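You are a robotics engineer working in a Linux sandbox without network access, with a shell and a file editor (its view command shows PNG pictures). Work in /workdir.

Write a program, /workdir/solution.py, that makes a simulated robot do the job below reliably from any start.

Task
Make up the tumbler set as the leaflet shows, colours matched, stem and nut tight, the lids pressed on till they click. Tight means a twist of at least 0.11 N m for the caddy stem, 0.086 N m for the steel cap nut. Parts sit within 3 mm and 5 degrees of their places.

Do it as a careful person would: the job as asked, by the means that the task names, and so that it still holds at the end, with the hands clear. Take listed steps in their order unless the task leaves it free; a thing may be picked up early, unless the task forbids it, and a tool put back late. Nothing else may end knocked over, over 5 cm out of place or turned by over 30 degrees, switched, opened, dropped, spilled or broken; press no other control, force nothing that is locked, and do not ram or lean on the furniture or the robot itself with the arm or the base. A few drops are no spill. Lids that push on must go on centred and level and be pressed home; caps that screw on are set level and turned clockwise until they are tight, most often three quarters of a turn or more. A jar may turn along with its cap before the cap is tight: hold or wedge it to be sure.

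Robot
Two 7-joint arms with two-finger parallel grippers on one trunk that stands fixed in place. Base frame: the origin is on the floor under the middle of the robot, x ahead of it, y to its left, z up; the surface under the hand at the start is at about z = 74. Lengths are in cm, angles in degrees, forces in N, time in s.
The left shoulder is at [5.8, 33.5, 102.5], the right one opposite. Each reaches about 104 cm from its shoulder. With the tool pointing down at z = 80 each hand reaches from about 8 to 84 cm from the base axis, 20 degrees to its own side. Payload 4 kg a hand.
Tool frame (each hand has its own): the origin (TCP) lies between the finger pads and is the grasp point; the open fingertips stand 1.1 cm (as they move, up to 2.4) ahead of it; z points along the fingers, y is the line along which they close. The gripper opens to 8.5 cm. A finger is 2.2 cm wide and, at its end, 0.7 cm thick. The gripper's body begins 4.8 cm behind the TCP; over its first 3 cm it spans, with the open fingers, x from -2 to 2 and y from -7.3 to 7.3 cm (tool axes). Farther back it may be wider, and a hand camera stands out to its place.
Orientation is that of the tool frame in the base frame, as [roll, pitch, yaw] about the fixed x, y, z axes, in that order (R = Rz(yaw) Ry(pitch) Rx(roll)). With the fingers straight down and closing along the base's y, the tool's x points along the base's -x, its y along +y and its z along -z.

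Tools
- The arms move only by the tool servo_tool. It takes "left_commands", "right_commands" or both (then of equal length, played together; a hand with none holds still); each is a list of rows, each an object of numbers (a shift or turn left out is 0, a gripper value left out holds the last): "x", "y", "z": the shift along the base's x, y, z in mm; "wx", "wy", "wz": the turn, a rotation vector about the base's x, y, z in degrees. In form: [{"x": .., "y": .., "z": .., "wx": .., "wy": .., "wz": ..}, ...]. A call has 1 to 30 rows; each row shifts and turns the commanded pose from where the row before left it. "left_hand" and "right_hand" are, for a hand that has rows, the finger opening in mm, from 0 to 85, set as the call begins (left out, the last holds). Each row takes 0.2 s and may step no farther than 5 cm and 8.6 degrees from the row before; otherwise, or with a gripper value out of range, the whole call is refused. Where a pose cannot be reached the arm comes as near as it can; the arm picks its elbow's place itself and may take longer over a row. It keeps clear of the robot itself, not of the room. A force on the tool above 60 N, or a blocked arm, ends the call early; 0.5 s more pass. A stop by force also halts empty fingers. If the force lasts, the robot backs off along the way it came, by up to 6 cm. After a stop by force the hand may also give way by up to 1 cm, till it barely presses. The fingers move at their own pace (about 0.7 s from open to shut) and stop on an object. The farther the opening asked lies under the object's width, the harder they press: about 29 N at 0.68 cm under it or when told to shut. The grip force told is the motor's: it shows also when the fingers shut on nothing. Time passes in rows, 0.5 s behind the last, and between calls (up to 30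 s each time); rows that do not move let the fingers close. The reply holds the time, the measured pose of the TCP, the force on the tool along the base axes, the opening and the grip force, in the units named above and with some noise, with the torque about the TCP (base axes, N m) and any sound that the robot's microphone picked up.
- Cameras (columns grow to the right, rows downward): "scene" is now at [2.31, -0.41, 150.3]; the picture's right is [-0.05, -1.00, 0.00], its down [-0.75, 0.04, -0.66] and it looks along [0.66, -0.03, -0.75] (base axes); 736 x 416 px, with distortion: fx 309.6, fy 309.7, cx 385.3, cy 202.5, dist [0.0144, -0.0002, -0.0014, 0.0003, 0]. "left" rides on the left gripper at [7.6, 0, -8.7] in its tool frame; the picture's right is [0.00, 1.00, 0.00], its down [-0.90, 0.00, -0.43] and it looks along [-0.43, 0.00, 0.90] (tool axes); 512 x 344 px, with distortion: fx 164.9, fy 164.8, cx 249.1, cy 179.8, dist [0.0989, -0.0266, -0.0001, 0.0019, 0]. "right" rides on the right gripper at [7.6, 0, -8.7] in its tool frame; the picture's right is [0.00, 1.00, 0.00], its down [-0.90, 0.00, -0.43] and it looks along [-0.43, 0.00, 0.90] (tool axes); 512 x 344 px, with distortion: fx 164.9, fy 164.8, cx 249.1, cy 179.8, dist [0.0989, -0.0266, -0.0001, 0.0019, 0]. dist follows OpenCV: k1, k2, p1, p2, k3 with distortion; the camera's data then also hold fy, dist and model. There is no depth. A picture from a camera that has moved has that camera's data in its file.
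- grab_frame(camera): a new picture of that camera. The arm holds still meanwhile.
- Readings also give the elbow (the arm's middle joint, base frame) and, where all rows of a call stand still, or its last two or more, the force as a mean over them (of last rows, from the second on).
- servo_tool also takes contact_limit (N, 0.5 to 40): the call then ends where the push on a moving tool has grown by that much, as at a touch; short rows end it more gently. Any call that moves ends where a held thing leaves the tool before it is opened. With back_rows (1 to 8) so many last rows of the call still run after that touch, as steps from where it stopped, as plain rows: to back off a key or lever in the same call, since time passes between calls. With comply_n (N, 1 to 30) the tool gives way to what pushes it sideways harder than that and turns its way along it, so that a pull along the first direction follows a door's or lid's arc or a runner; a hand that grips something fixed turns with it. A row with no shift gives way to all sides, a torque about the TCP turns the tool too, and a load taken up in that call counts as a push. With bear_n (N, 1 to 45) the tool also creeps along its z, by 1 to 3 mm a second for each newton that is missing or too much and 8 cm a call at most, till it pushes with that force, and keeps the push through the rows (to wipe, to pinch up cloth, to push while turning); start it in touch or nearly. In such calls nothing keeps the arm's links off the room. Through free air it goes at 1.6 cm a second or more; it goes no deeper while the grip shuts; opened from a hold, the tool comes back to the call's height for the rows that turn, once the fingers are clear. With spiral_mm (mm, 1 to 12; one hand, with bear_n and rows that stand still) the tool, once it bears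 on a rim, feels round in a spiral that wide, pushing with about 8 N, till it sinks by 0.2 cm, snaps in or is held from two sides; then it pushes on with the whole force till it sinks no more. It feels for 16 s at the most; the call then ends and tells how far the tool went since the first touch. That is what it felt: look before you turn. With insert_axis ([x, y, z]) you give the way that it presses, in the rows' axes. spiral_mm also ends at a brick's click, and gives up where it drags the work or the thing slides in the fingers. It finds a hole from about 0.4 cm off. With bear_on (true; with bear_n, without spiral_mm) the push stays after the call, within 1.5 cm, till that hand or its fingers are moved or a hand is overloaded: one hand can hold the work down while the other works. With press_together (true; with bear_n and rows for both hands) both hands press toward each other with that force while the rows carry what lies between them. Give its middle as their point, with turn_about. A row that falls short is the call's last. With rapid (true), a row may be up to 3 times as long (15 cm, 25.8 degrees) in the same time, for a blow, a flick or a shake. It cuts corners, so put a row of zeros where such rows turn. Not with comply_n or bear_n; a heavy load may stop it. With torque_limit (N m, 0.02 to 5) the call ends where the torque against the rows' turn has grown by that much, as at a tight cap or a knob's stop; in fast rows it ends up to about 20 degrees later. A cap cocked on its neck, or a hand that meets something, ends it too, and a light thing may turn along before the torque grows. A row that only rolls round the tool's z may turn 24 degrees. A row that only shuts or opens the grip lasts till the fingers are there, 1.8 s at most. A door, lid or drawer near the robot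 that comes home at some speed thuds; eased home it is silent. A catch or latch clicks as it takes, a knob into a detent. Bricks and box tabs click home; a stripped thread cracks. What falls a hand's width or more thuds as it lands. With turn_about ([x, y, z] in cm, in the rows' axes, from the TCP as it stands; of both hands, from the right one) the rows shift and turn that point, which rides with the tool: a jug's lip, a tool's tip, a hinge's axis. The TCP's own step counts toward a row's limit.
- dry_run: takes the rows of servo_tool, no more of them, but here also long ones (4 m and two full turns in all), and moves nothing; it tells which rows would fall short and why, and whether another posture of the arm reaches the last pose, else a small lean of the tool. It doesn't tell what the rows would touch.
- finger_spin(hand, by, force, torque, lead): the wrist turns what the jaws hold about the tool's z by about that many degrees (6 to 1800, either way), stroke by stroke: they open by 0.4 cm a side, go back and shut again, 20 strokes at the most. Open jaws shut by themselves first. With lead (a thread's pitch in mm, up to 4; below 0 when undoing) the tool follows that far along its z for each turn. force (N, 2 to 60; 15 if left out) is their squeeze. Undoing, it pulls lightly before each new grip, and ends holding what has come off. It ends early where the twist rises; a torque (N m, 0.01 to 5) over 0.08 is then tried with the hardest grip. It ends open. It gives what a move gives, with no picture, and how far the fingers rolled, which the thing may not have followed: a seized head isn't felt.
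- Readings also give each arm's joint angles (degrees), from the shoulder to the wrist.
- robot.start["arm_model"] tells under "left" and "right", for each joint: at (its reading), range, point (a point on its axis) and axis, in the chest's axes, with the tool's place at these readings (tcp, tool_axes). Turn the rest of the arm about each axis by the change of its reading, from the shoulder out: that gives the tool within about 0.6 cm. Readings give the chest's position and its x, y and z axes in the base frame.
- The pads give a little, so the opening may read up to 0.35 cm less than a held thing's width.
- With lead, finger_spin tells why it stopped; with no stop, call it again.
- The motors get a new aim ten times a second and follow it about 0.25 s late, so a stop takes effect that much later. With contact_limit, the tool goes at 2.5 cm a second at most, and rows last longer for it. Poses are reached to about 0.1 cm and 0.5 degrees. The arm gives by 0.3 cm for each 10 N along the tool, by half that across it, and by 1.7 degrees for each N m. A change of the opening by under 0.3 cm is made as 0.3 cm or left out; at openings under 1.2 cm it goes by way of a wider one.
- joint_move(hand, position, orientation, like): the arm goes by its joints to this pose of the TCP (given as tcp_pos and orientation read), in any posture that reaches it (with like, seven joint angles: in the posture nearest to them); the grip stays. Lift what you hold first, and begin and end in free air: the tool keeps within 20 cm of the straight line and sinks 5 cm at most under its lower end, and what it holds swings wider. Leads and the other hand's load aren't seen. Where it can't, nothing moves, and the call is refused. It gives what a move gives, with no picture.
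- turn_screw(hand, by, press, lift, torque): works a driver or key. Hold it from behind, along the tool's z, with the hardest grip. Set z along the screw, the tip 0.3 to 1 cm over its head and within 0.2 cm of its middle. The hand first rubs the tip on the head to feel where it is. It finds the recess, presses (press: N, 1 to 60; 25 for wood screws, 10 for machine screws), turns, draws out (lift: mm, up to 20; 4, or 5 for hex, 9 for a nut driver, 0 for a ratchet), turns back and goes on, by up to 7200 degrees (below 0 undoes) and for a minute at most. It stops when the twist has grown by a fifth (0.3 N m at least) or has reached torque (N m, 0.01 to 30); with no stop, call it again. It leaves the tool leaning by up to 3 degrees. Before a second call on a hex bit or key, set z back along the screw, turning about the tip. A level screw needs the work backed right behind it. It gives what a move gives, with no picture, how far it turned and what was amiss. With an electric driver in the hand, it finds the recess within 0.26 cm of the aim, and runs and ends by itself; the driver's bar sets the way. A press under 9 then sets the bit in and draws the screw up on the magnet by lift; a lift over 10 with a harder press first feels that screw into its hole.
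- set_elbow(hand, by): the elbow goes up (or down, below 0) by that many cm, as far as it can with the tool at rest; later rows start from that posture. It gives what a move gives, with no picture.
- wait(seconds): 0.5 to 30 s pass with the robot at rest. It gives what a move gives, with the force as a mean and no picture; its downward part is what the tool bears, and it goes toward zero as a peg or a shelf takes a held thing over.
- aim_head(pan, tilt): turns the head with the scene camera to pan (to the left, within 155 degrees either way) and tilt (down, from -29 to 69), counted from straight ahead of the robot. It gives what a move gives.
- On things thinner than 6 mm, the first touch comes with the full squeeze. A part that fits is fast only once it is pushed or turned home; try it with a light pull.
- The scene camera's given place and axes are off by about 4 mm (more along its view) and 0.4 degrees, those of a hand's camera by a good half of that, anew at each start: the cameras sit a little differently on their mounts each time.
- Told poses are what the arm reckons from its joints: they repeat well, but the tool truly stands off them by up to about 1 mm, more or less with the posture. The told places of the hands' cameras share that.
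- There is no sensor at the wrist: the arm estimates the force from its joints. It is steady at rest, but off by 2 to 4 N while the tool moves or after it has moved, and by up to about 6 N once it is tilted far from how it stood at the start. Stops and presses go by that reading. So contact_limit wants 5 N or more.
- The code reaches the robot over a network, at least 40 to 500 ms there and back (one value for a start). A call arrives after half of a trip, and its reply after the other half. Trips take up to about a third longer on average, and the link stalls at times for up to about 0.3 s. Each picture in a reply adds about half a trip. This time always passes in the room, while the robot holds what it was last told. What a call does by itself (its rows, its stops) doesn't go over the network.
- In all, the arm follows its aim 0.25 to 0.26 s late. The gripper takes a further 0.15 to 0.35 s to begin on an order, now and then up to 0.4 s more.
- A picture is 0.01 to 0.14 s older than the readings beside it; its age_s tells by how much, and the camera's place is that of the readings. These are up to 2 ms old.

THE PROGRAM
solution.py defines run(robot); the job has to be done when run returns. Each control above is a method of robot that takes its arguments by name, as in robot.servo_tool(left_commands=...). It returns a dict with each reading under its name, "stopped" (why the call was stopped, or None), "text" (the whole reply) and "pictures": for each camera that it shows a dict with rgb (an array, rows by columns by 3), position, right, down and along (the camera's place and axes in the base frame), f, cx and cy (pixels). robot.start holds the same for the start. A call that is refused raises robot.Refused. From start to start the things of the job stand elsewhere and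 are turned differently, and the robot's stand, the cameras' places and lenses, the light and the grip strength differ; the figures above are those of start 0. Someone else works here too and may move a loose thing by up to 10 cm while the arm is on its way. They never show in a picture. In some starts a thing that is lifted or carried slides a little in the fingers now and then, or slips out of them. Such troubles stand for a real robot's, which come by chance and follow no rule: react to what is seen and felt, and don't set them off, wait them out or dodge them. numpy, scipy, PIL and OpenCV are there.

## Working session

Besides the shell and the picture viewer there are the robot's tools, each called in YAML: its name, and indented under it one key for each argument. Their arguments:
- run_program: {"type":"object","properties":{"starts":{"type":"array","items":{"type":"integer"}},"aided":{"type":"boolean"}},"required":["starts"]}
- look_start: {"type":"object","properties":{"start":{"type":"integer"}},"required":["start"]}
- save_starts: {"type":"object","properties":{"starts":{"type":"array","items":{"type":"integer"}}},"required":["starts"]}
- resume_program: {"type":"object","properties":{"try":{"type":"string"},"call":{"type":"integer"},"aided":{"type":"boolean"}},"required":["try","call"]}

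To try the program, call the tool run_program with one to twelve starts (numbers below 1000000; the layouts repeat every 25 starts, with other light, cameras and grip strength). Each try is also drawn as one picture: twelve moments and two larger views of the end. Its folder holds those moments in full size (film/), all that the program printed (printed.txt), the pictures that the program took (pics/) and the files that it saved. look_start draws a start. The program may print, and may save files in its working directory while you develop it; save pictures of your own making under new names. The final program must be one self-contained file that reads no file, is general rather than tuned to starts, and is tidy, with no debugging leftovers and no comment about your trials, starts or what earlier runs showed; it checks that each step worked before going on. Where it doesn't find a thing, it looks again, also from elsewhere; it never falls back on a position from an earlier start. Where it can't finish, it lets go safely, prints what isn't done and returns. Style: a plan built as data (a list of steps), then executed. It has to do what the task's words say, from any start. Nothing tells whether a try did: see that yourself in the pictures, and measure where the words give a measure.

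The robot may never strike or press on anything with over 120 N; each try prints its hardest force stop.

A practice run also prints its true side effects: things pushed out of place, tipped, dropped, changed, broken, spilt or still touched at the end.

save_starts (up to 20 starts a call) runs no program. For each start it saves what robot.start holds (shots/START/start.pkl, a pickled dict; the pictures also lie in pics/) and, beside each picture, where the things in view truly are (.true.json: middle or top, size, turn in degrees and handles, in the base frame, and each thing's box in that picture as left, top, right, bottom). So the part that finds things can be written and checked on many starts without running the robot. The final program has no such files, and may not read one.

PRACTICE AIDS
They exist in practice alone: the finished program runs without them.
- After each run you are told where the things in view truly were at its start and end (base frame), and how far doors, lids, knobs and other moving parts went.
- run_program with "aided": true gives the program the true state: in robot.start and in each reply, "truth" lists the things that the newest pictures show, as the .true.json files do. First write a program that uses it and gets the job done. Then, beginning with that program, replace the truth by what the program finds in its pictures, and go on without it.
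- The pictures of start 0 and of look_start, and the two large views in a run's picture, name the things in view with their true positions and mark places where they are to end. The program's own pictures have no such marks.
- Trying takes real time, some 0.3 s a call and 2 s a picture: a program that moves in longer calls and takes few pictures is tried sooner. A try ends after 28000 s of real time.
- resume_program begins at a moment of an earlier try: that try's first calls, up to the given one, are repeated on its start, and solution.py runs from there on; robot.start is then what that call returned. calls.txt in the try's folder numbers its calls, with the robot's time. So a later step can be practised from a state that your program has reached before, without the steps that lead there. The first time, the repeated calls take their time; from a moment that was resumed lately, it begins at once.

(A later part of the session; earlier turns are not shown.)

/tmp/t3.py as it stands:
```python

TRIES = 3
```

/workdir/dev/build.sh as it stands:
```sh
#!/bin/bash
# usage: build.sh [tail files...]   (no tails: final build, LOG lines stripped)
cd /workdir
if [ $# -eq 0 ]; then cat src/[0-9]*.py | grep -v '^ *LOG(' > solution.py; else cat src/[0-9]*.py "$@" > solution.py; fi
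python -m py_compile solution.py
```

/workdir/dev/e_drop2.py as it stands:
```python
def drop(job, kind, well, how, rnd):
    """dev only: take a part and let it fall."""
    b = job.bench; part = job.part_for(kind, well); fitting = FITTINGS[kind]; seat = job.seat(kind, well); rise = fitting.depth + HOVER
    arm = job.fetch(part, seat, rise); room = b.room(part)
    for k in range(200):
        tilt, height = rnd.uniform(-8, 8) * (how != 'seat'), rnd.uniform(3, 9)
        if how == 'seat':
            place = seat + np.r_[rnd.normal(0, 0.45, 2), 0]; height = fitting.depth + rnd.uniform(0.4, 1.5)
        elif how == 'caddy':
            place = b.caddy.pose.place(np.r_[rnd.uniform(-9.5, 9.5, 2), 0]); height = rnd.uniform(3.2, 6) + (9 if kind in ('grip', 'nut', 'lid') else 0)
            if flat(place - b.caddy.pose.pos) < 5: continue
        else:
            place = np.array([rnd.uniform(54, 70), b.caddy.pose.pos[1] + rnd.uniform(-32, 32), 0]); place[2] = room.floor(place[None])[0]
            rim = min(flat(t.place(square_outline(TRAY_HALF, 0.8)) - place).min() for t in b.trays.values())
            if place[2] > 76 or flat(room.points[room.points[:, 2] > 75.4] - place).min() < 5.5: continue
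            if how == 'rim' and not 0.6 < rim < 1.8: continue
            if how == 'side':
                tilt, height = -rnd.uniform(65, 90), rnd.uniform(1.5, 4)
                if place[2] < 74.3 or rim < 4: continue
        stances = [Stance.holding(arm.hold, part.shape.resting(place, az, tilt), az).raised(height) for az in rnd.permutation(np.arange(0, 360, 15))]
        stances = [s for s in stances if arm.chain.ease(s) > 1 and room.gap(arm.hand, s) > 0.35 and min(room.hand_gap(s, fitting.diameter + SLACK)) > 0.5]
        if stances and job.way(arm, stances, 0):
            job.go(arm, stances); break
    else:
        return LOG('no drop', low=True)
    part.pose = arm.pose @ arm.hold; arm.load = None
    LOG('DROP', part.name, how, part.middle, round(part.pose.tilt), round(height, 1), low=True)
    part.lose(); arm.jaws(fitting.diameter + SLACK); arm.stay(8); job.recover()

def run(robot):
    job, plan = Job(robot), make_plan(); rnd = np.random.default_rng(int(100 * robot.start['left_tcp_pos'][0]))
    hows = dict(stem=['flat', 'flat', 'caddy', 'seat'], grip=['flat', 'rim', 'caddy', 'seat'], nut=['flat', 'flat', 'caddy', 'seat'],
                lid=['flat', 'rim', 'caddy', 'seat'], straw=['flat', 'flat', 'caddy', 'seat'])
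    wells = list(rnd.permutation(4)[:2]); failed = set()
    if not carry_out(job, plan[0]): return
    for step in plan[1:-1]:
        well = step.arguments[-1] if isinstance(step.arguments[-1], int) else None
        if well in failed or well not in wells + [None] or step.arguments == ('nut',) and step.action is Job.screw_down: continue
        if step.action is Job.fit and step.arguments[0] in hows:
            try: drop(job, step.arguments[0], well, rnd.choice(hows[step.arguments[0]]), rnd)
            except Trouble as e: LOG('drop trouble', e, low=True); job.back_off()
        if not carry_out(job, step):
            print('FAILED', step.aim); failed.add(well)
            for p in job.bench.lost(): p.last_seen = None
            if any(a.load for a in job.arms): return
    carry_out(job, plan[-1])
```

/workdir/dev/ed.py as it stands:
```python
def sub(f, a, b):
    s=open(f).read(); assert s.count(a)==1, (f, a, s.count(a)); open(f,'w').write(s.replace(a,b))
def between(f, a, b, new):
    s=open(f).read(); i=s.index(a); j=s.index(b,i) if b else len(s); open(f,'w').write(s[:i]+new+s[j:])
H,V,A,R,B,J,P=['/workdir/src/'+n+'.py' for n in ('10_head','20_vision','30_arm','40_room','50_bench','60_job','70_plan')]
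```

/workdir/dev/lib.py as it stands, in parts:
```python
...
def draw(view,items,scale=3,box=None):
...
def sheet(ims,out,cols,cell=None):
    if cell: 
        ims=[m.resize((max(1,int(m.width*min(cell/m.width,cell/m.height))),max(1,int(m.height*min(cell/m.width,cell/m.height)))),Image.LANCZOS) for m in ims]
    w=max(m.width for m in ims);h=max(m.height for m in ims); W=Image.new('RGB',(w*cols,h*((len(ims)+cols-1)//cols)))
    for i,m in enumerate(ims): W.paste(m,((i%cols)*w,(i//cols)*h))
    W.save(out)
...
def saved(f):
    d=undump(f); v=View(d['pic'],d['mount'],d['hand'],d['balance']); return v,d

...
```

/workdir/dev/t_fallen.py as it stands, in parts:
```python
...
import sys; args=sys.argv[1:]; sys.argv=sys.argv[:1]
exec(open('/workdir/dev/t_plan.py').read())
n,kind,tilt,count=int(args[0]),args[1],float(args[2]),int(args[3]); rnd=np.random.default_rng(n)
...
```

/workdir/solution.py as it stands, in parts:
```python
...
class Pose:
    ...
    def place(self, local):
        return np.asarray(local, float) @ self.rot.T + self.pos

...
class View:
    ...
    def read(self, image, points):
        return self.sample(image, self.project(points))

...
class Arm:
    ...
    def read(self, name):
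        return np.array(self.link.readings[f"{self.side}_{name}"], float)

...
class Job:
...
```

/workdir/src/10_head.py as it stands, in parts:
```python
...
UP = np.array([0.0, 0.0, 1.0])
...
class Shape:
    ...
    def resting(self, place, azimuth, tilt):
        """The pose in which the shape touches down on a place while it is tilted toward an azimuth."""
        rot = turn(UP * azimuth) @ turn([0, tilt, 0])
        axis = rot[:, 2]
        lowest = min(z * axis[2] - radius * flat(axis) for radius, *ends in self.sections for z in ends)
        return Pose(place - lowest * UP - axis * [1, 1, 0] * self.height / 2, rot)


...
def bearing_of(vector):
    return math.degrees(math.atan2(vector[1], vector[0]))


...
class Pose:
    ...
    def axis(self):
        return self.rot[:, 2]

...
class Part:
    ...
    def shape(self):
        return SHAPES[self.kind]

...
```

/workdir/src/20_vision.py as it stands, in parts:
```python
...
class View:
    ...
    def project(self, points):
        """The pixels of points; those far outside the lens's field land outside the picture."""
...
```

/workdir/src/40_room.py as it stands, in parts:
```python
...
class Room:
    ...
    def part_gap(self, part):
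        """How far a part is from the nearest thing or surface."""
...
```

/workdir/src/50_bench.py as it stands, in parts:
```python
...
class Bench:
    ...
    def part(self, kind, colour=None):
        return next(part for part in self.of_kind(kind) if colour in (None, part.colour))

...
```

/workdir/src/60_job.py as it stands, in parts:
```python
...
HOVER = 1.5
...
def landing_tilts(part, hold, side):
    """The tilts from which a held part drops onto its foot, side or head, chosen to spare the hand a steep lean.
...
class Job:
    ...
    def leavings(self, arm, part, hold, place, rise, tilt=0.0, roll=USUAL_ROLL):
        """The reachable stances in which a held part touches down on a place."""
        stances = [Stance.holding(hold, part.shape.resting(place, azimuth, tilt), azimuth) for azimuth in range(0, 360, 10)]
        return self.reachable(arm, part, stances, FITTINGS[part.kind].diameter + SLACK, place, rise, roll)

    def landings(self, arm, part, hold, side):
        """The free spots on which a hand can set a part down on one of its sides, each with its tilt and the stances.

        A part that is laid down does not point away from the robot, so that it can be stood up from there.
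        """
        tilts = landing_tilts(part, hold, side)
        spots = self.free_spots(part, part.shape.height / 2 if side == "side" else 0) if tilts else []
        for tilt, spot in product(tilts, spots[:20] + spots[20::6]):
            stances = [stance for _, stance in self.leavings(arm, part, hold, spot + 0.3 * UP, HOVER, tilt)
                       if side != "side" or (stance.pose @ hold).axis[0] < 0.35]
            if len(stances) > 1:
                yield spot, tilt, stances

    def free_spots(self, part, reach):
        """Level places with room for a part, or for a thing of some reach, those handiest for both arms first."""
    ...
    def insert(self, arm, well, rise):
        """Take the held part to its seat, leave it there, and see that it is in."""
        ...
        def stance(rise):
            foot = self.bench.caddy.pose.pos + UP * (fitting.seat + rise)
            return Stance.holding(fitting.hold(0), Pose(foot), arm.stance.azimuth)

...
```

```bash
cd /workdir && cat > /tmp/e7.py <<'E'
import sys; sys.path.insert(0,'/workdir/dev')
from ed import *
between(J,'        tilts = landing_tilts(part, hold, side)\n','            if len(stances) > 1:\n                yield','''        def lies_well(stance):
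            lying = part.shape.resting(spot + UP, bearing_of((stance.pose @ hold).axis), 90)
            return lying.axis[0] < 0.35 and room.part_gap(replace(part, pose=lying)) > 0.95

        room, tilts = self.bench.room(part), landing_tilts(part, hold, side)
        spots = self.free_spots(part, min(part.shape.height / 2, 4.5) if side == "side" else 0) if tilts else []
        for tilt, spot in product(tilts, spots[:20] + spots[20::6]):
            stances = [stance for _, stance in self.leavings(arm, part, hold, spot + 0.3 * UP, HOVER, tilt)
                       if side != "side" or lies_well(stance)]
''')
E
python /tmp/e7.py
export OMP_NUM_THREADS=1; (timeout 500 python dev/t_fallen.py 1 stem 90 12 > /tmp/a.txt 2>&1 ) & (timeout 300 python dev/t_fallen.py 3 stem 90 3 > /tmp/b.txt 2>&1; timeout 250 python dev/t_fallen.py 9 stem 90 10 >> /tmp/b.txt 2>&1); wait; cat /tmp/a.txt /tmp/b.txt | cut -c1-290
```

```text
stem [62. 31. 75.] [0.6 0.8 0. ]  pick l L10b10/232 lam100 h10.1 * t90 ws:l10/110 pick r L-20b-10/110 lam70 h8.9 * t0 ws:r70/270 pick r L-0b-0/180 lam-0 h14.1 t0 ws:r0/190 cpu 12
stem [ 60. -26.  75.] [-0.8  0.6  0. ]  pick r L-20b0/325 lam70 h8.7 * t0 ws:r70/270 pick r L-0b-0/180 lam-0 h14.1 t0 ws:r0/190 cpu 6
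stem [68.  7. 74.] [ 0.9 -0.5  0. ]  pick l L10b0/150 lam100 h10.2 * t90 ws:l10/110 pick r L-20b-10/110 lam70 h8.9 * t0 ws:r70/270 pick r L-0b-0/180 lam-0 h14.1 t0 ws:r0/190 cpu 12
stem [67. 10. 74.] [-0.9  0.4  0. ]  pick l L-30b0/335 lam60 h6.6 * t0 ws:l60/200 pick r L-0b-0/180 lam-0 h14.1 t0 ws:r-0/190 cpu 6
stem [60. 11. 74.] [-1.   0.3  0. ]  pick l L-20b0/344 lam70 h11.3 * t0 ws:l70/200 pick r L-0b-0/180 lam-0 h14.1 t0 ws:r-0/190 cpu 7
stem [68.  6. 74.] [ 0.9 -0.5  0. ]  pick l L10b0/150 lam100 h10.2 * t90 ws:l10/110 pick r L-20b-10/110 lam70 h8.9 * t0 ws:r70/270 pick r L-0b-0/180 lam-0 h14.1 t0 ws:r0/190 cpu 11
stem [ 61. -21.  75.] [0.7 0.7 0. ]  pick r L-20b-10/228 lam70 h8.9 * t0 ws:r70/270 pick r L-0b-0/180 lam-0 h14.1 t0 ws:r0/190 cpu 5
stem [65. 13. 74.] [-1.  -0.1  0. ]  pick r L-20b0/8 lam70 h13.7 * t0 ws:r70/250 pick r L-0b-0/180 lam-0 h14.1 t0 ws:r0/190 cpu 7
stem [ 63. -25.  75.] [ 1.  -0.3  0. ]  pick r L-20b0/163 lam70 h8.7 * t0 ws:r70/270 pick r L-0b-0/180 lam-0 h14.1 t0 ws:r0/190 cpu 7
stem [70. 30. 75.] [1.  0.1 0. ]  pick l L-0b-0/200 lam-0 h8.7 * t0 tt:l-0/190 pick l L10b0/188 lam100 h5.2 * t90 ws:l10/100 pick r L-20b0/100 lam70 h8.7 * t0 ws:r70/270 pick r L-0b-0/180 lam-0 h14.1 t0 ws:r0/190 cpu 16
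stem [ 59. -34.  75.] [0.9 0.5 0. ]  pick r L10b-0/29 lam-80 h10.8 * t90 ws:r10/240 pick r L-20b0/60 lam70 h8.7 * t0 ws:r70/270 pick r L-0b-0/180 lam-0 h14.1 t0 ws:r-0/190 cpu 10
stem [73. -4. 74.] [ 0.5 -0.9  0. ]  pick r L-20b-10/121 lam70 h8.9 * t0 ws:r70/270 pick r L-0b-0/180 lam-0 h14.1 t0 ws:r-0/190 cpu 6
stem [ 58. -30.  75.] [-0.5 -0.8  0. ]  pick r L-20b0/58 lam70 h8.7 * t0 ws:r70/260 pick l L15b-0/160 lam15 h14.3 t0 ws:l15/140 cpu 6
stem [ 70. -25.  75.] [ 1.  -0.2  0. ]  pick r L0b0/167 lam90 h5.5 * t90 ws:r-0/60 pick r L-20b0/60 lam70 h8.7 * t0 ws:r70/260 pick l L15b-0/160 lam15 h14.3 t0 ws:l15/140 cpu 11
stem [69. 19. 75.] [0.9 0.3 0. ]  pick l L10b-10/199 lam100 h5.1 * t90 ws:l10/110 pick r L-20b-10/110 lam70 h8.9 * t0 ws:r70/260 pick l L15b-0/160 lam15 h14.3 t0 ws:l15/140 cpu 11
stem [ 66. -34.  75.] [ 0.2 -1.   0. ]  pick r L-50b0/102 lam40 h12.4 * t0 ws:r40/140 pick r L-0b-0/190 lam-0 h14.1 t0 ws:r0/200 cpu 5
stem [ 68. -26.  75.] [0.7 0.7 0. ]  pick r L-20b-0/48 lam-110 h4.8 * t90 ws:r-20/80 pick l L-20b10/260 lam70 h8.9 * t0 ws:l70/190 pick r L-0b-0/190 lam-0 h14.1 t0 ws:r0/190 cpu 10
stem [52. -7. 75.] [-0.7  0.7  0. ]  pick l L-20b20/314 lam70 h13.9 * t0 ws:l70/190 pick r L-0b-0/190 lam-0 h14.1 t0 ws:r-0/200 cpu 5
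stem [ 55. -28.  75.] [-0.8 -0.6  0. ]  pick r L-20b0/35 lam70 h8.7 * t0 ws:r70/250 pick r L-0b-0/190 lam-0 h14.1 t0 ws:r-0/200 cpu 5
stem [69. 31. 75.] [-0.5 -0.9  0. ]  pick l L-10b-0/243 lam-100 h10.1 * t90 ws:l-10/290 pick r L-20b-10/110 lam70 h8.9 * t0 ws:r70/300 pick r L-0b-0/190 lam-0 h14.1 t0 ws:r-0/200 cpu 11
stem [49.  9. 74.] [0.8 0.6 0. ]  pick l L-30b0/217 lam60 h11.6 * t0 ws:l60/190 pick r L-0b-0/190 lam-0 h14.1 t0 ws:r-0/200 cpu 6
stem [ 62. -23.  75.] [-1.  -0.2  0. ]  pick r L-20b0/14 lam70 h8.7 * t0 ws:r70/250 pick r L-0b-0/190 lam-0 h14.1 t0 ws:r-0/200 cpu 5
stem [ 61. -23.  75.] [-0.3  0.9  0. ]  pick r L-20b0/289 lam70 h8.7 * t0 ws:r70/250 pick r L-0b-0/190 lam-0 h14.1 t0 ws:r-0/200 cpu 5
stem [ 64. -31.  75.] [0.9 0.5 0. ]  pick r L-0b-0/32 lam-90 h5.5 * t90 ws:r-0/170 pick r L-20b0/350 lam70 h8.7 * t0 ws:r70/250 pick r L-0b-0/190 lam-0 h14.1 t0 ws:r-0/200 cpu 10
stem [ 62. -29.  75.] [ 0. -1.  0.]  pick r L-20b0/92 lam70 h8.7 * t0 ws:r70/250 pick r L-0b-0/190 lam-0 h14.1 t0 ws:r0/200 cpu 6
```

```bash
cd /workdir && python - <<'E'
s=open('dev/e_drop2.py').read()
s=s.replace("stem=['flat', 'flat', 'caddy', 'seat']","stem=['side', 'side', 'caddy']").replace("nut=['flat', 'flat', 'caddy', 'seat']","nut=['flat', 'side', 'caddy', 'rim']")
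s=s.replace("lid=['flat', 'rim', 'caddy', 'seat'], straw=['flat', 'flat', 'caddy', 'seat'])","tumbler=['side', 'caddy', 'seat', 'rim'], straw=['side', 'flat'])")
s=s.replace("rnd.permutation(4)[:2]","rnd.permutation(4)[:1]").replace("default_rng(int(100 *","default_rng(1 + int(100 *")
s=s.replace("tilt, height = -rnd.uniform(65, 90), rnd.uniform(1.5, 4)\n                if place[2] < 74.3 or rim < 4: continue","tilt, height = -rnd.uniform(*((15, 35) if part.shape.slender else (45, 75))), rnd.uniform(1.5, 4)\n                if place[2] < 74.3 or rim < 4: continue")
s=s.replace("step.arguments == ('nut',) and step.action is Job.screw_down","step.action is Job.screw_down and (step.arguments == ('nut',) or 'stem' in failed)").replace("failed.add(well)","failed.add('stem' if well is None else well)")
s=s.replace("if well in failed or","if (well is None and 'stem' in failed) or well in failed or")
open('dev/e_drop2.py','w').write(s)
E
echo "TRIES = 4" > /tmp/t3.py; bash dev/build.sh dev/tail_run.py dev/e_drop2.py /tmp/t3.py && tail -22 solution.py
```

```text
    part.pose = arm.pose @ arm.hold; arm.load = None
    LOG('DROP', part.name, how, part.middle, round(part.pose.tilt), round(height, 1), low=True)
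    part.lose(); arm.jaws(fitting.diameter + SLACK); arm.stay(8); job.recover()

def run(robot):
    job, plan = Job(robot), make_plan(); rnd = np.random.default_rng(1 + int(100 * robot.start['left_tcp_pos'][0]))
    hows = dict(stem=['side', 'side', 'caddy'], grip=['flat', 'rim', 'caddy', 'seat'], nut=['flat', 'side', 'caddy', 'rim'],
                tumbler=['side', 'caddy', 'seat', 'rim'], straw=['side', 'flat'])
    wells = list(rnd.permutation(4)[:1]); failed = set()
    if not carry_out(job, plan[0]): return
    for step in plan[1:-1]:
        well = step.arguments[-1] if isinstance(step.arguments[-1], int) else None
        if (well is None and 'stem' in failed) or well in failed or well not in wells + [None] or step.action is Job.screw_down and (step.arguments == ('nut',) or 'stem' in failed): continue
        if step.action is Job.fit and step.arguments[0] in hows:
            try: drop(job, step.arguments[0], well, rnd.choice(hows[step.arguments[0]]), rnd)
            except Trouble as e: LOG('drop trouble', e, low=True); job.back_off()
        if not carry_out(job, step):
            print('FAILED', step.aim); failed.add('stem' if well is None else well)
            for p in job.bench.lost(): p.last_seen = None
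            if any(a.load for a in job.arms): return
    carry_out(job, plan[-1])
TRIES = 4
```

run_program:
  starts: [11,12,18,20,21,22,23,24]
  aided: true

```text
start 11: the program ran to its end; ended at 1253 s after 682 calls; force stops 0; side effects: tb cup orange on the floor; picture: runs/040_start11/film.png
truly, at the start (base frame, cm): tumbler caddy middle [67.6, 0.0, 75.6], turned -90.0 degrees; teal silicone boot middle [62.6, 30.9, 75.9], turned -78.0 degrees; teal tumbler middle [69.5, 25.2, 79.3], turned -103.0 degrees; steel straw middle [74.0, -16.8, 81.7], turned -93.0 degrees; orange silicone boot middle [53.2, 37.7, 75.9], turned 56.0 degrees; orange tumbler middle [76.1, 25.5, 79.3], turned -90.0 degrees; steel straw middle [73.7, -22.0, 81.7], turned -93.0 degrees; green silicone boot middle [60.9, 22.5, 75.9], turned -90.0 degrees; green tumbler middle [64.6, 40.0, 79.3], turned 110.0 degrees; steel straw middle [73.5, -27.2, 81.7], turned -93.0 degrees; purple silicone boot middle [53.0, 23.1, 75.9], turned -13.0 degrees; purple tumbler middle [76.1, 32.3, 79.3], turned -78.0 degrees; steel straw middle [73.2, -32.4, 81.7], turned -93.0 degrees; round caddy grip middle [66.8, -32.2, 75.5], turned -175.0 degrees; teal tumbler lid middle [56.4, -30.8, 75.4], turned 170.0 degrees; orange tumbler lid middle [64.6, -16.6, 75.4], turned 87.0 degrees
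truly, at the end (base frame, cm): tumbler caddy middle [57.9, -0.4, 75.6], turned -87.0 degrees; teal silicone boot middle [62.6, 30.9, 75.9], turned -78.0 degrees; teal tumbler middle [69.5, 25.2, 79.3], turned -103.0 degrees; steel straw middle [74.0, -16.8, 81.7], turned -93.0 degrees; orange silicone boot middle [71.8, -1.0, 75.3], turned 125.0 degrees; steel straw middle [73.7, -22.0, 81.7], turned -93.0 degrees; green silicone boot middle [60.9, 22.5, 75.9], turned -90.0 degrees; green tumbler middle [64.6, 40.0, 79.3], turned 110.0 degrees; steel straw middle [73.5, -27.2, 81.7], turned -93.0 degrees; purple silicone boot middle [53.0, 23.1, 75.9], turned -13.0 degrees; purple tumbler middle [76.1, 32.3, 79.3], turned -78.0 degrees; steel straw middle [73.2, -32.4, 81.7], turned -93.0 degrees; round caddy grip middle [57.9, -0.4, 92.0], turned -126.0 degrees; teal tumbler lid middle [56.4, -30.8, 75.4], turned 170.0 degrees; orange tumbler lid middle [64.6, -16.6, 75.4], turned 87.0 degrees; green tumbler lid middle [50.1, -19.8, 75.4], turned -144.0 degrees
529 put the near right tumbler in: the orange tumbler does not go in
555 put the near right tumbler in: the orange tumbler is not in its seat
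621 put the near right tumbler in: the orange tumbler is not to be found
682 put the near right tumbler in: the orange tumbler is not to be found
682 FAILED put the near right tumbler in

start 12: the program ran to its end; ended at 1449 s after 781 calls; force stops 0; side effects: none; picture: runs/040_start12/film.png
truly, at the start (base frame, cm): tumbler caddy middle [65.8, -0.6, 75.6], turned -87.0 degrees; teal silicone boot middle [60.9, 33.5, 75.9], turned -90.0 degrees; teal tumbler middle [68.4, 25.5, 79.3], turned -90.0 degrees; steel straw middle [75.1, -18.0, 81.7], turned -90.0 degrees; orange silicone boot middle [53.4, 33.5, 75.9], turned -90.0 degrees; orange tumbler middle [76.1, 25.5, 79.3], turned -90.0 degrees; steel straw middle [75.1, -23.2, 81.7], turned -90.0 degrees; green silicone boot middle [60.9, 22.5, 75.9], turned -90.0 degrees; green tumbler middle [68.5, 35.0, 79.3], turned -179.0 degrees; steel straw middle [75.1, -28.4, 81.7], turned -90.0 degrees; purple silicone boot middle [53.4, 22.5, 75.9], turned -90.0 degrees; purple tumbler middle [76.1, 36.5, 79.3], turned -90.0 degrees; steel straw middle [75.1, -33.6, 81.7], turned -90.0 degrees; round caddy grip middle [69.3, -46.0, 74.9], turned -90.0 degrees; teal tumbler lid middle [57.0, -28.7, 75.4], turned -104.0 degrees; orange tumbler lid middle [63.3, -17.8, 75.4], turned -75.0 degrees
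truly, at the end (base frame, cm): tumbler caddy middle [58.1, -0.6, 75.6], turned -87.0 degrees; teal silicone boot middle [60.9, 33.5, 75.9], turned -90.0 degrees; teal tumbler middle [68.4, 25.5, 79.3], turned -90.0 degrees; steel straw middle [71.3, -29.2, 75.1], turned -119.0 degrees; orange silicone boot middle [54.0, -5.2, 76.5], turned -71.0 degrees; orange tumbler middle [54.0, -5.2, 80.3], turned 0.0 degrees; steel straw middle [75.1, -23.2, 81.7], turned -90.0 degrees; green silicone boot middle [60.9, 22.5, 75.9], turned -90.0 degrees; green tumbler middle [68.5, 35.0, 79.3], turned -179.0 degrees; steel straw middle [75.1, -28.4, 81.7], turned -90.0 degrees; purple silicone boot middle [53.4, 22.5, 75.9], turned -90.0 degrees; purple tumbler middle [76.1, 36.5, 79.3], turned -90.0 degrees; steel straw middle [75.1, -33.6, 81.7], turned -90.0 degrees; round caddy grip middle [58.2, -0.6, 92.0], turned 3.0 degrees; teal tumbler lid middle [57.0, -28.7, 75.4], turned -105.0 degrees; orange tumbler lid middle [54.0, -5.2, 85.3], turned 37.0 degrees
440 set the cap nut on: the nut does not go in
521 set the cap nut on: the nut does not go in
532 set the cap nut on: the jaws missed the nut
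548 set the cap nut on: the jaws missed the nut
548 FAILED set the cap nut on
706 put the near right straw in: neither hand can take the straw
730 put the near right straw in: neither hand can take the straw
754 put the near right straw in: neither hand can take the straw
779 put the near right straw in: neither hand can take the straw
779 FAILED put the near right straw in

start 18: the program ran to its end; ended at 1572 s after 713 calls; force stops 0; side effects: none; picture: runs/040_start18/film.png
truly, at the start (base frame, cm): tumbler caddy middle [66.6, -1.7, 75.6], turned -96.0 degrees; teal silicone boot middle [76.3, 36.3, 75.9], turned 120.0 degrees; teal tumbler middle [68.4, 25.5, 79.3], turned -90.0 degrees; steel straw middle [75.1, -18.0, 81.7], turned -90.0 degrees; orange silicone boot middle [53.4, 33.5, 75.9], turned -90.0 degrees; orange tumbler middle [76.1, 25.5, 79.3], turned -90.0 degrees; steel straw middle [75.1, -23.2, 81.7], turned -90.0 degrees; green silicone boot middle [60.9, 22.5, 75.9], turned -90.0 degrees; green tumbler middle [67.9, 38.9, 79.3], turned -177.0 degrees; steel straw middle [75.1, -28.4, 81.7], turned -90.0 degrees; purple silicone boot middle [62.0, 29.4, 75.9], turned 10.0 degrees; purple tumbler middle [54.3, 40.8, 79.3], turned -109.0 degrees; steel straw middle [75.1, -33.6, 81.7], turned -90.0 degrees; round caddy grip middle [69.9, -40.5, 75.5], turned 169.0 degrees; teal tumbler lid middle [68.5, -30.4, 75.4], turned -112.0 degrees; orange tumbler lid middle [60.2, -19.2, 75.4], turned 134.0 degrees
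truly, at the end (base frame, cm): tumbler caddy middle [58.0, -1.8, 75.6], turned -96.0 degrees; teal silicone boot middle [76.3, 36.3, 75.9], turned 120.0 degrees; teal tumbler middle [68.4, 25.5, 79.3], turned -90.0 degrees; steel straw middle [74.0, 0.2, 74.5], turned -158.0 degrees; orange silicone boot middle [53.4, 33.5, 75.9], turned -90.0 degrees; orange tumbler middle [76.1, 25.5, 79.3], turned -90.0 degrees; steel straw middle [75.1, -23.2, 81.7], turned -90.0 degrees; green silicone boot middle [60.9, 22.5, 75.9], turned -90.0 degrees; green tumbler middle [67.9, 38.9, 79.3], turned -177.0 degrees; steel straw middle [75.1, -28.4, 81.7], turned -90.0 degrees; purple silicone boot middle [62.9, 2.2, 76.5], turned -4.0 degrees; purple tumbler middle [62.9, 2.3, 80.3], turned 37.0 degrees; steel straw middle [75.1, -33.6, 81.7], turned -90.0 degrees; round caddy grip middle [69.9, -40.5, 75.5], turned 169.0 degrees; teal tumbler lid middle [68.5, -30.4, 75.4], turned -112.0 degrees; orange tumbler lid middle [60.2, -19.2, 75.4], turned 134.0 degrees
106 set the stem on its stud: the stem is not to be found
138 set the stem on its stud: the stem is not to be found
170 set the stem on its stud: the stem is not to be found
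193 set the stem on its stud: the stem is not to be found
193 FAILED set the stem on its stud
618 put the far left straw in: neither hand can take the straw
647 put the far left straw in: neither hand can take the straw
678 put the far left straw in: neither hand can take the straw
709 put the far left straw in: neither hand can take the straw
709 FAILED put the far left straw in

start 20: the program ran to its end; ended at 2524 s after 1167 calls; force stops 0; side effects: none; picture: runs/040_start20/film.png
truly, at the start (base frame, cm): tumbler caddy middle [67.1, -6.6, 75.6], turned -90.0 degrees; teal silicone boot middle [60.9, 28.5, 75.9], turned -90.0 degrees; teal tumbler middle [68.4, 20.5, 79.3], turned -90.0 degrees; steel straw middle [73.9, -21.9, 81.7], turned -94.0 degrees; orange silicone boot middle [53.4, 28.5, 75.9], turned -90.0 degrees; orange tumbler middle [76.1, 20.5, 79.3], turned -90.0 degrees; steel straw middle [73.5, -27.1, 81.7], turned -94.0 degrees; green silicone boot middle [61.6, 19.9, 75.9], turned -66.0 degrees; green tumbler middle [69.8, 29.5, 79.3], turned -144.0 degrees; steel straw middle [73.2, -32.3, 81.7], turned -94.0 degrees; purple silicone boot middle [53.4, 17.5, 75.9], turned -90.0 degrees; purple tumbler middle [77.3, 34.6, 79.3], turned 60.0 degrees; steel straw middle [72.9, -37.5, 81.7], turned -94.0 degrees; round caddy grip middle [57.0, -37.1, 75.5], turned 14.0 degrees; teal tumbler lid middle [51.2, -27.1, 75.4], turned 174.0 degrees; orange tumbler lid middle [61.2, -21.0, 75.4], turned 43.0 degrees
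truly, at the end (base frame, cm): tumbler caddy middle [58.0, -6.6, 75.6], turned -90.0 degrees; teal silicone boot middle [60.9, 28.5, 75.9], turned -90.0 degrees; teal tumbler middle [69.0, 3.2, 78.7], turned -116.0 degrees; steel straw middle [62.1, 13.7, 81.7], turned 102.0 degrees; orange silicone boot middle [53.4, 28.5, 75.9], turned -90.0 degrees; orange tumbler middle [76.1, 20.5, 79.3], turned -90.0 degrees; steel straw middle [73.6, -27.1, 81.7], turned -94.0 degrees; green silicone boot middle [53.9, 15.5, 75.9], turned -66.0 degrees; green tumbler middle [69.8, 29.5, 79.3], turned -144.0 degrees; steel straw middle [73.3, -32.3, 81.7], turned -94.0 degrees; purple silicone boot middle [62.5, -2.2, 76.5], turned -77.0 degrees; purple tumbler middle [62.5, -2.3, 80.3], turned 165.0 degrees; steel straw middle [72.9, -37.4, 81.7], turned -94.0 degrees; round caddy grip middle [57.9, -6.6, 92.0], turned -175.0 degrees; teal tumbler lid middle [51.3, -27.0, 75.4], turned 174.0 degrees; orange tumbler lid middle [61.3, -21.2, 75.4], turned 43.0 degrees
437 set the cap nut on: the nut does not go in
516 set the cap nut on: the nut does not go in
544 set the cap nut on: the jaws missed the nut
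561 set the cap nut on: the jaws missed the nut
561 FAILED set the cap nut on
922 put the far left straw in: the jaws missed the straw
986 put the far left straw in: neither hand can take the straw
1100 put the far left straw in: the straw does not go in
1166 put the far left straw in: the straw does not go in
1166 FAILED put the far left straw in

start 21: the program ran to its end; ended at 1430 s after 686 calls; force stops 0; side effects: none; picture: runs/040_start21/film.png
truly, at the start (base frame, cm): tumbler caddy middle [67.6, 5.0, 75.6], turned -90.0 degrees; teal silicone boot middle [61.7, 40.7, 75.9], turned -162.0 degrees; teal tumbler middle [68.4, 30.5, 79.3], turned -90.0 degrees; steel straw middle [76.0, -11.9, 81.7], turned -95.0 degrees; orange silicone boot middle [52.1, 34.4, 75.9], turned 92.0 degrees; orange tumbler middle [76.1, 30.5, 79.3], turned -90.0 degrees; steel straw middle [75.5, -17.1, 81.7], turned -95.0 degrees; green silicone boot middle [60.9, 27.5, 75.9], turned -90.0 degrees; green tumbler middle [53.4, 45.1, 79.3], turned -24.0 degrees; steel straw middle [75.1, -22.3, 81.7], turned -95.0 degrees; purple silicone boot middle [53.3, 25.9, 75.9], turned 133.0 degrees; purple tumbler middle [74.9, 42.7, 79.3], turned -31.0 degrees; steel straw middle [74.6, -27.5, 81.7], turned -95.0 degrees; round caddy grip middle [64.5, -41.1, 74.9], turned -41.0 degrees; teal tumbler lid middle [65.0, -31.7, 75.4], turned 104.0 degrees; orange tumbler lid middle [62.9, -12.3, 75.4], turned -95.0 degrees
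truly, at the end (base frame, cm): tumbler caddy middle [58.1, 5.1, 75.6], turned -90.0 degrees; teal silicone boot middle [61.7, 40.7, 75.9], turned -162.0 degrees; teal tumbler middle [68.4, 30.5, 79.3], turned -90.0 degrees; steel straw middle [51.9, -25.8, 75.1], turned 135.0 degrees; orange silicone boot middle [52.1, 34.4, 75.9], turned 92.0 degrees; orange tumbler middle [76.1, 30.5, 79.3], turned -90.0 degrees; steel straw middle [75.5, -17.1, 81.7], turned -95.0 degrees; green silicone boot middle [60.9, 27.5, 75.9], turned -90.0 degrees; green tumbler middle [53.4, 45.1, 79.3], turned -24.0 degrees; steel straw middle [75.1, -22.3, 81.7], turned -95.0 degrees; purple silicone boot middle [62.6, 9.5, 76.5], turned 129.0 degrees; purple tumbler middle [62.6, 9.5, 80.3], turned -170.0 degrees; steel straw middle [74.6, -27.5, 81.7], turned -95.0 degrees; round caddy grip middle [58.1, 5.0, 92.0], turned -175.0 degrees; teal tumbler lid middle [65.0, -31.8, 75.4], turned 104.0 degrees; orange tumbler lid middle [62.9, -12.3, 75.4], turned -95.0 degrees
596 put the far left straw in: the jaws missed the straw
631 put the far left straw in: neither hand can take the straw
656 put the far left straw in: neither hand can take the straw
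684 put the far left straw in: neither hand can take the straw
684 FAILED put the far left straw in

start 22: the program ran to its end; ended at 1530 s after 749 calls; force stops 0; side effects: tb nut on the floor; picture: runs/040_start22/film.png
truly, at the start (base frame, cm): tumbler caddy middle [67.6, -10.0, 75.6], turned -90.0 degrees; teal silicone boot middle [60.9, 23.5, 75.9], turned -90.0 degrees; teal tumbler middle [68.4, 15.5, 79.3], turned -90.0 degrees; steel straw middle [74.3, -25.1, 81.7], turned -87.0 degrees; orange silicone boot middle [53.4, 23.5, 75.9], turned -90.0 degrees; orange tumbler middle [76.1, 15.5, 79.3], turned -90.0 degrees; steel straw middle [74.6, -30.3, 81.7], turned -87.0 degrees; green silicone boot middle [61.9, 15.8, 75.9], turned 159.0 degrees; green tumbler middle [68.3, 28.8, 79.3], turned 21.0 degrees; steel straw middle [74.8, -35.5, 81.7], turned -87.0 degrees; purple silicone boot middle [53.4, 12.5, 75.9], turned -90.0 degrees; purple tumbler middle [77.2, 29.4, 79.3], turned -172.0 degrees; steel straw middle [75.0, -40.7, 81.7], turned -87.0 degrees; round caddy grip middle [66.0, -45.1, 75.5], turned -7.0 degrees; teal tumbler lid middle [65.4, -37.1, 75.4], turned -155.0 degrees; orange tumbler lid middle [69.6, -24.2, 75.4], turned -156.0 degrees
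truly, at the end (base frame, cm): tumbler caddy middle [57.8, -10.2, 75.6], turned -90.0 degrees; teal silicone boot middle [60.9, 23.5, 75.9], turned -90.0 degrees; teal tumbler middle [68.4, 15.5, 79.3], turned -90.0 degrees; steel straw middle [62.3, -5.6, 83.2], turned 162.0 degrees; orange silicone boot middle [53.4, 23.5, 75.9], turned -90.0 degrees; orange tumbler middle [76.1, 15.5, 79.3], turned -90.0 degrees; steel straw middle [74.5, -30.3, 81.7], turned -87.0 degrees; green silicone boot middle [61.9, 15.8, 75.9], turned 159.0 degrees; green tumbler middle [68.3, 28.8, 79.3], turned 21.0 degrees; steel straw middle [74.7, -35.5, 81.7], turned -87.0 degrees; purple silicone boot middle [62.3, -5.7, 76.5], turned -76.0 degrees; purple tumbler middle [62.3, -5.7, 80.3], turned -38.0 degrees; steel straw middle [75.0, -40.7, 81.7], turned -87.0 degrees; round caddy grip middle [57.9, -10.1, 92.0], turned 9.0 degrees; teal tumbler lid middle [65.3, -37.2, 75.4], turned -155.0 degrees; orange tumbler lid middle [69.5, -24.3, 75.4], turned -156.0 degrees
122 set the stem on its stud: the stem slipped out of the fingers
197 set the stem on its stud: the stem slipped out of the fingers
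501 set the cap nut on: the jaws missed the nut
519 set the cap nut on: the jaws missed the nut
538 set the cap nut on: the jaws missed the nut
557 set the cap nut on: the jaws missed the nut
557 FAILED set the cap nut on

start 23: the program ran to its end; ended at 941 s after 567 calls; force stops 0; side effects: none; picture: runs/040_start23/film.png
truly, at the start (base frame, cm): tumbler caddy middle [64.4, -1.7, 75.6], turned -102.0 degrees; teal silicone boot middle [53.7, 40.5, 75.9], turned 12.0 degrees; teal tumbler middle [68.4, 25.5, 79.3], turned -90.0 degrees; steel straw middle [73.5, -17.3, 81.7], turned -87.0 degrees; orange silicone boot middle [59.0, 32.0, 75.9], turned -158.0 degrees; orange tumbler middle [76.1, 25.5, 79.3], turned -90.0 degrees; steel straw middle [73.7, -22.5, 81.7], turned -87.0 degrees; green silicone boot middle [60.9, 22.5, 75.9], turned -90.0 degrees; green tumbler middle [67.4, 38.4, 79.3], turned -97.0 degrees; steel straw middle [74.0, -27.7, 81.7], turned -87.0 degrees; purple silicone boot middle [53.4, 22.5, 75.9], turned -90.0 degrees; purple tumbler middle [73.9, 40.3, 79.3], turned -7.0 degrees; steel straw middle [74.3, -32.9, 81.7], turned -87.0 degrees; round caddy grip middle [67.6, -25.2, 75.5], turned 13.0 degrees; teal tumbler lid middle [66.9, -38.7, 75.4], turned -5.0 degrees; orange tumbler lid middle [67.1, -16.7, 75.4], turned -103.0 degrees
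truly, at the end (base frame, cm): tumbler caddy middle [58.0, -1.7, 75.6], turned -102.0 degrees; teal silicone boot middle [53.7, 40.5, 75.9], turned 12.0 degrees; teal tumbler middle [68.4, 25.5, 79.3], turned -90.0 degrees; steel straw middle [73.8, -17.5, 81.7], turned -86.0 degrees; orange silicone boot middle [59.0, 32.0, 75.9], turned -158.0 degrees; orange tumbler middle [76.1, 25.5, 79.3], turned -90.0 degrees; steel straw middle [74.1, -22.7, 81.7], turned -86.0 degrees; green silicone boot middle [60.9, 22.5, 75.9], turned -90.0 degrees; green tumbler middle [67.4, 38.4, 79.3], turned -97.0 degrees; steel straw middle [74.5, -27.8, 81.7], turned -86.0 degrees; purple silicone boot middle [63.2, 1.8, 76.5], turned -16.0 degrees; purple tumbler middle [58.2, -11.2, 78.1], turned -170.0 degrees; steel straw middle [74.8, -33.0, 81.7], turned -86.0 degrees; round caddy grip middle [58.0, -1.7, 92.0], turned 48.0 degrees; teal tumbler lid middle [67.5, -38.9, 75.4], turned -5.0 degrees; orange tumbler lid middle [67.5, -17.0, 75.4], turned -102.0 degrees
460 put the far left tumbler in: the right hand does not get to its place
494 put the far left tumbler in: the right hand does not get to its place
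528 put the far left tumbler in: the right hand does not get to its place
562 put the far left tumbler in: the right hand does not get to its place
562 FAILED put the far left tumbler in

start 24: the program ran to its end; ended at 2866 s after 1203 calls; force stops 0; side effects: tb stem on the floor; picture: runs/040_start24/film.png
truly, at the start (base frame, cm): tumbler caddy middle [66.4, -1.3, 75.6], turned -85.0 degrees; teal silicone boot middle [60.1, 31.0, 75.9], turned 160.0 degrees; teal tumbler middle [68.4, 25.5, 79.3], turned -90.0 degrees; steel straw middle [76.0, -16.6, 81.7], turned -90.0 degrees; orange silicone boot middle [52.5, 37.1, 75.9], turned 101.0 degrees; orange tumbler middle [82.5, 25.6, 78.7], turned 33.0 degrees; steel straw middle [76.0, -21.8, 81.7], turned -90.0 degrees; green silicone boot middle [60.9, 22.5, 75.9], turned -90.0 degrees; green tumbler middle [68.4, 36.5, 79.3], turned -90.0 degrees; steel straw middle [76.0, -27.0, 81.7], turned -90.0 degrees; purple silicone boot middle [53.4, 22.5, 75.9], turned -90.0 degrees; purple tumbler middle [74.8, 33.0, 79.3], turned -179.0 degrees; steel straw middle [75.9, -32.2, 81.7], turned -90.0 degrees; round caddy grip middle [70.1, -30.1, 75.5], turned 116.0 degrees; teal tumbler lid middle [60.9, -35.7, 75.4], turned 53.0 degrees; orange tumbler lid middle [70.3, -16.3, 75.4], turned -6.0 degrees
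truly, at the end (base frame, cm): tumbler caddy middle [58.1, 0.1, 75.6], turned -85.0 degrees; teal silicone boot middle [60.1, 31.0, 75.9], turned 160.0 degrees; teal tumbler middle [68.4, 25.5, 79.3], turned -90.0 degrees; steel straw middle [74.0, 1.9, 74.5], turned -155.0 degrees; orange silicone boot middle [52.5, 37.1, 75.9], turned 101.0 degrees; orange tumbler middle [82.5, 25.6, 78.7], turned 33.0 degrees; steel straw middle [76.0, -21.8, 81.7], turned -90.0 degrees; green silicone boot middle [60.9, 22.5, 75.9], turned -90.0 degrees; green tumbler middle [68.4, 36.5, 79.3], turned -90.0 degrees; steel straw middle [76.1, -27.0, 81.7], turned -92.0 degrees; purple silicone boot middle [62.1, 5.0, 76.5], turned -89.0 degrees; purple tumbler middle [62.1, 5.0, 80.3], turned -51.0 degrees; steel straw middle [75.9, -32.2, 81.7], turned -90.0 degrees; round caddy grip middle [70.0, -30.1, 75.5], turned 116.0 degrees; teal tumbler lid middle [60.9, -35.8, 75.4], turned 53.0 degrees; orange tumbler lid middle [54.0, 20.1, 75.4], turned -55.0 degrees
47 find the kit and draw the caddy near: the caddy's rings are not where they were seen
165 set the stem on its stud: the stem is not to be found
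204 set the stem on its stud: the stem is not to be found
249 set the stem on its stud: the stem is not to be found
291 set the stem on its stud: the stem is not to be found
291 FAILED set the stem on its stud
778 put the far left straw in: neither hand can take the straw
986 put the far left straw in: the straw is not to be found
1080 put the far left straw in: the straw is not to be found
1200 put the far left straw in: the straw is not to be found
1200 FAILED put the far left straw in
```

```bash
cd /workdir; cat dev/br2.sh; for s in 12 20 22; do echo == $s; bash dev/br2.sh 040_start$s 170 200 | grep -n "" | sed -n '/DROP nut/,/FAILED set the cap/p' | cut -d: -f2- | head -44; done
```

```text
#!/bin/bash
# usage: br2.sh RUN_startK [width] [lines]
grep '^!' /workdir/runs/$1/log.txt | grep -vE 'caddy [0-9]+ .* 0\.6[0-9]* [0-9]+$|press .* True|stroke .* grip|fitted (nut|.* lid) .* 0\.[5-9][0-9]* [0-9]+$' | cut -d' ' -f2,4- | sed -E "s/\{'name'.*'centre': (\[[^]]*\]).*'tilt': ([0-9]+).*/\1 \2/; s/\{'name'.*'centre': (\[[^]]*\]).*/\1/; s/  +/ /g; s/\[ /[/g; s/; the commanded pose is now the measured one//; s/approached as far as the arm can//; s/PRINT put the//" | uniq | cut -c1-${2:-130} | head -${3:-70}
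== 12
358 DROP nut flat [55.6 -12.02 79.05] 4 4.1
373 sight nut [0.45 0.5 -0. ] 0.0 0.54
390 load nut 0.35 31 [-0. 0. -0.] 0.06
394 load nut 0.32 31 [-0.01 0.01 0.01] 0.1
394 far 0.66 32 [-0.52 -0.01 -0.07] 2.86
397 lower nut 0.31
402 lower nut 0.32
408 lower nut 0.41
410 load nut 0.44 32 [-0.01 0.01 0. ] 0.18
412 lower nut 0.27
414 load nut 0.35 31 [-0.01 0.01 -0.01] 0.65
416 lower nut 0.28
418 load nut 0.34 32 [-0. 0. 0.01] 0.38
421 lower nut 0.28
423 load nut 0.38 32 [-0.01 0. 0.01] 0.14
427 lower nut 0.42
429 load nut 0.39 31 [-0.01 0. 0.01] 0.04
431 lower nut -0.5
436 put down nut [52. 11.25 74. ] 0 [51.97 11.25 76.79 110. 0.48 0. ]
440 PRINT set the cap nut on: the nut does not go in
446 sight nut [-0.28 1.48 -0. ] 0.0 0.53
451 sight nut [0.41 -0.99 0. ] 0.0 0.65
478 lower nut 0.36
480 load nut 0.4 25 [-0.02 0. -0. ] 0.2
484 lower nut 0.38
486 load nut 0.44 25 [-0.02 0. -0.01] 0.31
490 lower nut 0.37
492 load nut 0.44 25 [-0.01 0. -0. ] 0.26
494 lower nut 0.35
496 load nut 0.4 25 [0. 0. -0.01] 0.29
498 lower nut 0.37
500 load nut 0.4 25 [0. 0. -0.] 0.2
503 lower nut 0.37
505 load nut 0.4 25 [-0.01 0. -0. ] 0.43
507 lower nut 0.37
509 load nut 0.44 25 [-0.01 0. 0. ] 0.13
513 lower nut 0.37
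517 load nut 0.32 25 [0.02 0.01 0.01] 0.18
517 far 0.57 30 [1.04 0. -0.74] 1.77
517 put down nut [52. 11.29 74. ] 0 [52.02 11.24 76.86 110. 0.1 0. ]
521 PRINT set the cap nut on: the nut does not go in
532 PRINT set the cap nut on: the jaws missed the nut
548 PRINT set the cap nut on: the jaws missed the nut
548 PRINT FAILED set the cap nut on
== 20
361 DROP nut side [64.79 -36.85 77.55] 45 1.7
397 lower nut 0.38
401 lower nut 0.4
405 lower nut 0.46
410 lower nut 0.48
415 lower nut 0.47
419 lower nut 0.48
425 lower nut 0.49
429 lower nut 0.5
433 put down nut [72. -4.62 74. ] 0 [71.97 -4.61 76.7 160. 1.3 0. ]
437 PRINT set the cap nut on: the nut does not go in
441 sight nut [0. 0. 0.] 0.0 0
468 load nut 0.41 27 [-0.04 0. -0.02] 0.39
470 lower nut 0.4
472 load nut 0.37 27 [-0.03 0. -0.02] 0.37
472 far 0.53 40 [0.12 -0.01 -1.54] 0.23
474 lower nut 0.43
476 load nut 0.44 27 [0.01 -0. -0.01] 0.11
480 lower nut 0.41
482 load nut 0.41 27 [-0.03 0. -0.02] 0.56
484 lower nut 0.41
486 load nut 0.44 27 [-0. -0. -0.01] 0.15
490 lower nut 0.42
492 load nut 0.28 25 [-0.03 -0.01 -0.02] 0.25
492 far 0.46 37 [0.09 -0.01 -1.56] 1.5
496 lower nut 0.4
498 load nut 0.28 25 [-0.02 -0. -0.01] 0.22
498 far 0.46 37 [0.16 -0.01 -1.59] 0.35
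502 lower nut 0.39
504 load nut 0.36 25 [-0.02 -0. -0.02] 0.25
508 lower nut 0.39
512 load nut 0.24 25 [0. 0. -0.] 0.3
512 far 0.53 19 [0.7 -0.01 0.64] 11.76
512 put down nut [72. -4.62 74. ] 0 [72. -4.63 76.83 130. -0.1 0. ]
516 PRINT set the cap nut on: the nut does not go in
520 sight nut [-0.6 -0.2 0. ] 0.0 0.45
525 load nut 0.41 27 [-0.06 0. -0. ] 0.07
529 load nut 0.36 28 [0.06 0.01 0.07] 0.21
529 put down nut [68. 5.38 74. ] 0 [67.61 5.31 76.98 -170. 9.9 0. ]
544 PRINT set the cap nut on: the jaws missed the nut
561 PRINT set the cap nut on: the jaws missed the nut
561 PRINT FAILED set the cap nut on
== 22
480 DROP nut rim [61.59 3.9 81.23] 6 6.3
497 sight nut [0.51 -0.48 -0. ] 0.0 0.66
501 PRINT set the cap nut on: the jaws missed the nut
519 PRINT set the cap nut on: the jaws missed the nut
538 PRINT set the cap nut on: the jaws missed the nut
557 PRINT set the cap nut on: the jaws missed the nut
557 PRINT FAILED set the cap nut on
```

```bash
cd /workdir && cat > /tmp/n1.py <<'E'
import sys; sys.path.insert(0,'/workdir/dev')
from lib import *
import lib; lib.KINDS+=('Band',)
import os
items=[('040_start12',(373,390,394,446,451,460,530),None),('040_start20',(372,385,392,441,520,525,540),None),('040_start22',(492,497,515,534),None),('039_start21',(294,297,301,351,354,358),np.array([61,-4.7,74.8]))]
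ims=[]
for r,ns,pl in items:
    fs=sorted(glob.glob(f'runs/{r}/v*.pkl'),key=lambda f:int(os.path.basename(f)[1:-4]))
    for n in ns:
        f=min(fs,key=lambda f:abs(int(os.path.basename(f)[1:-4])-n)); v,d=saved(f); p=d['bench'].part('nut')
        m=pl if pl is not None else p.middle if p.pose else p.last_seen
        c=v.project(m); rr=34
        im=draw(v,[],4,(c[0]-rr,c[1]-rr,c[0]+rr,c[1]+rr)); ImageDraw.Draw(im).text((3,3),f[5:],fill=(255,255,0)); ims.append(im)
sheet(ims,'/tmp/a.png',7,cell=215)
E
python /tmp/n1.py
```

```text
(no output)
```

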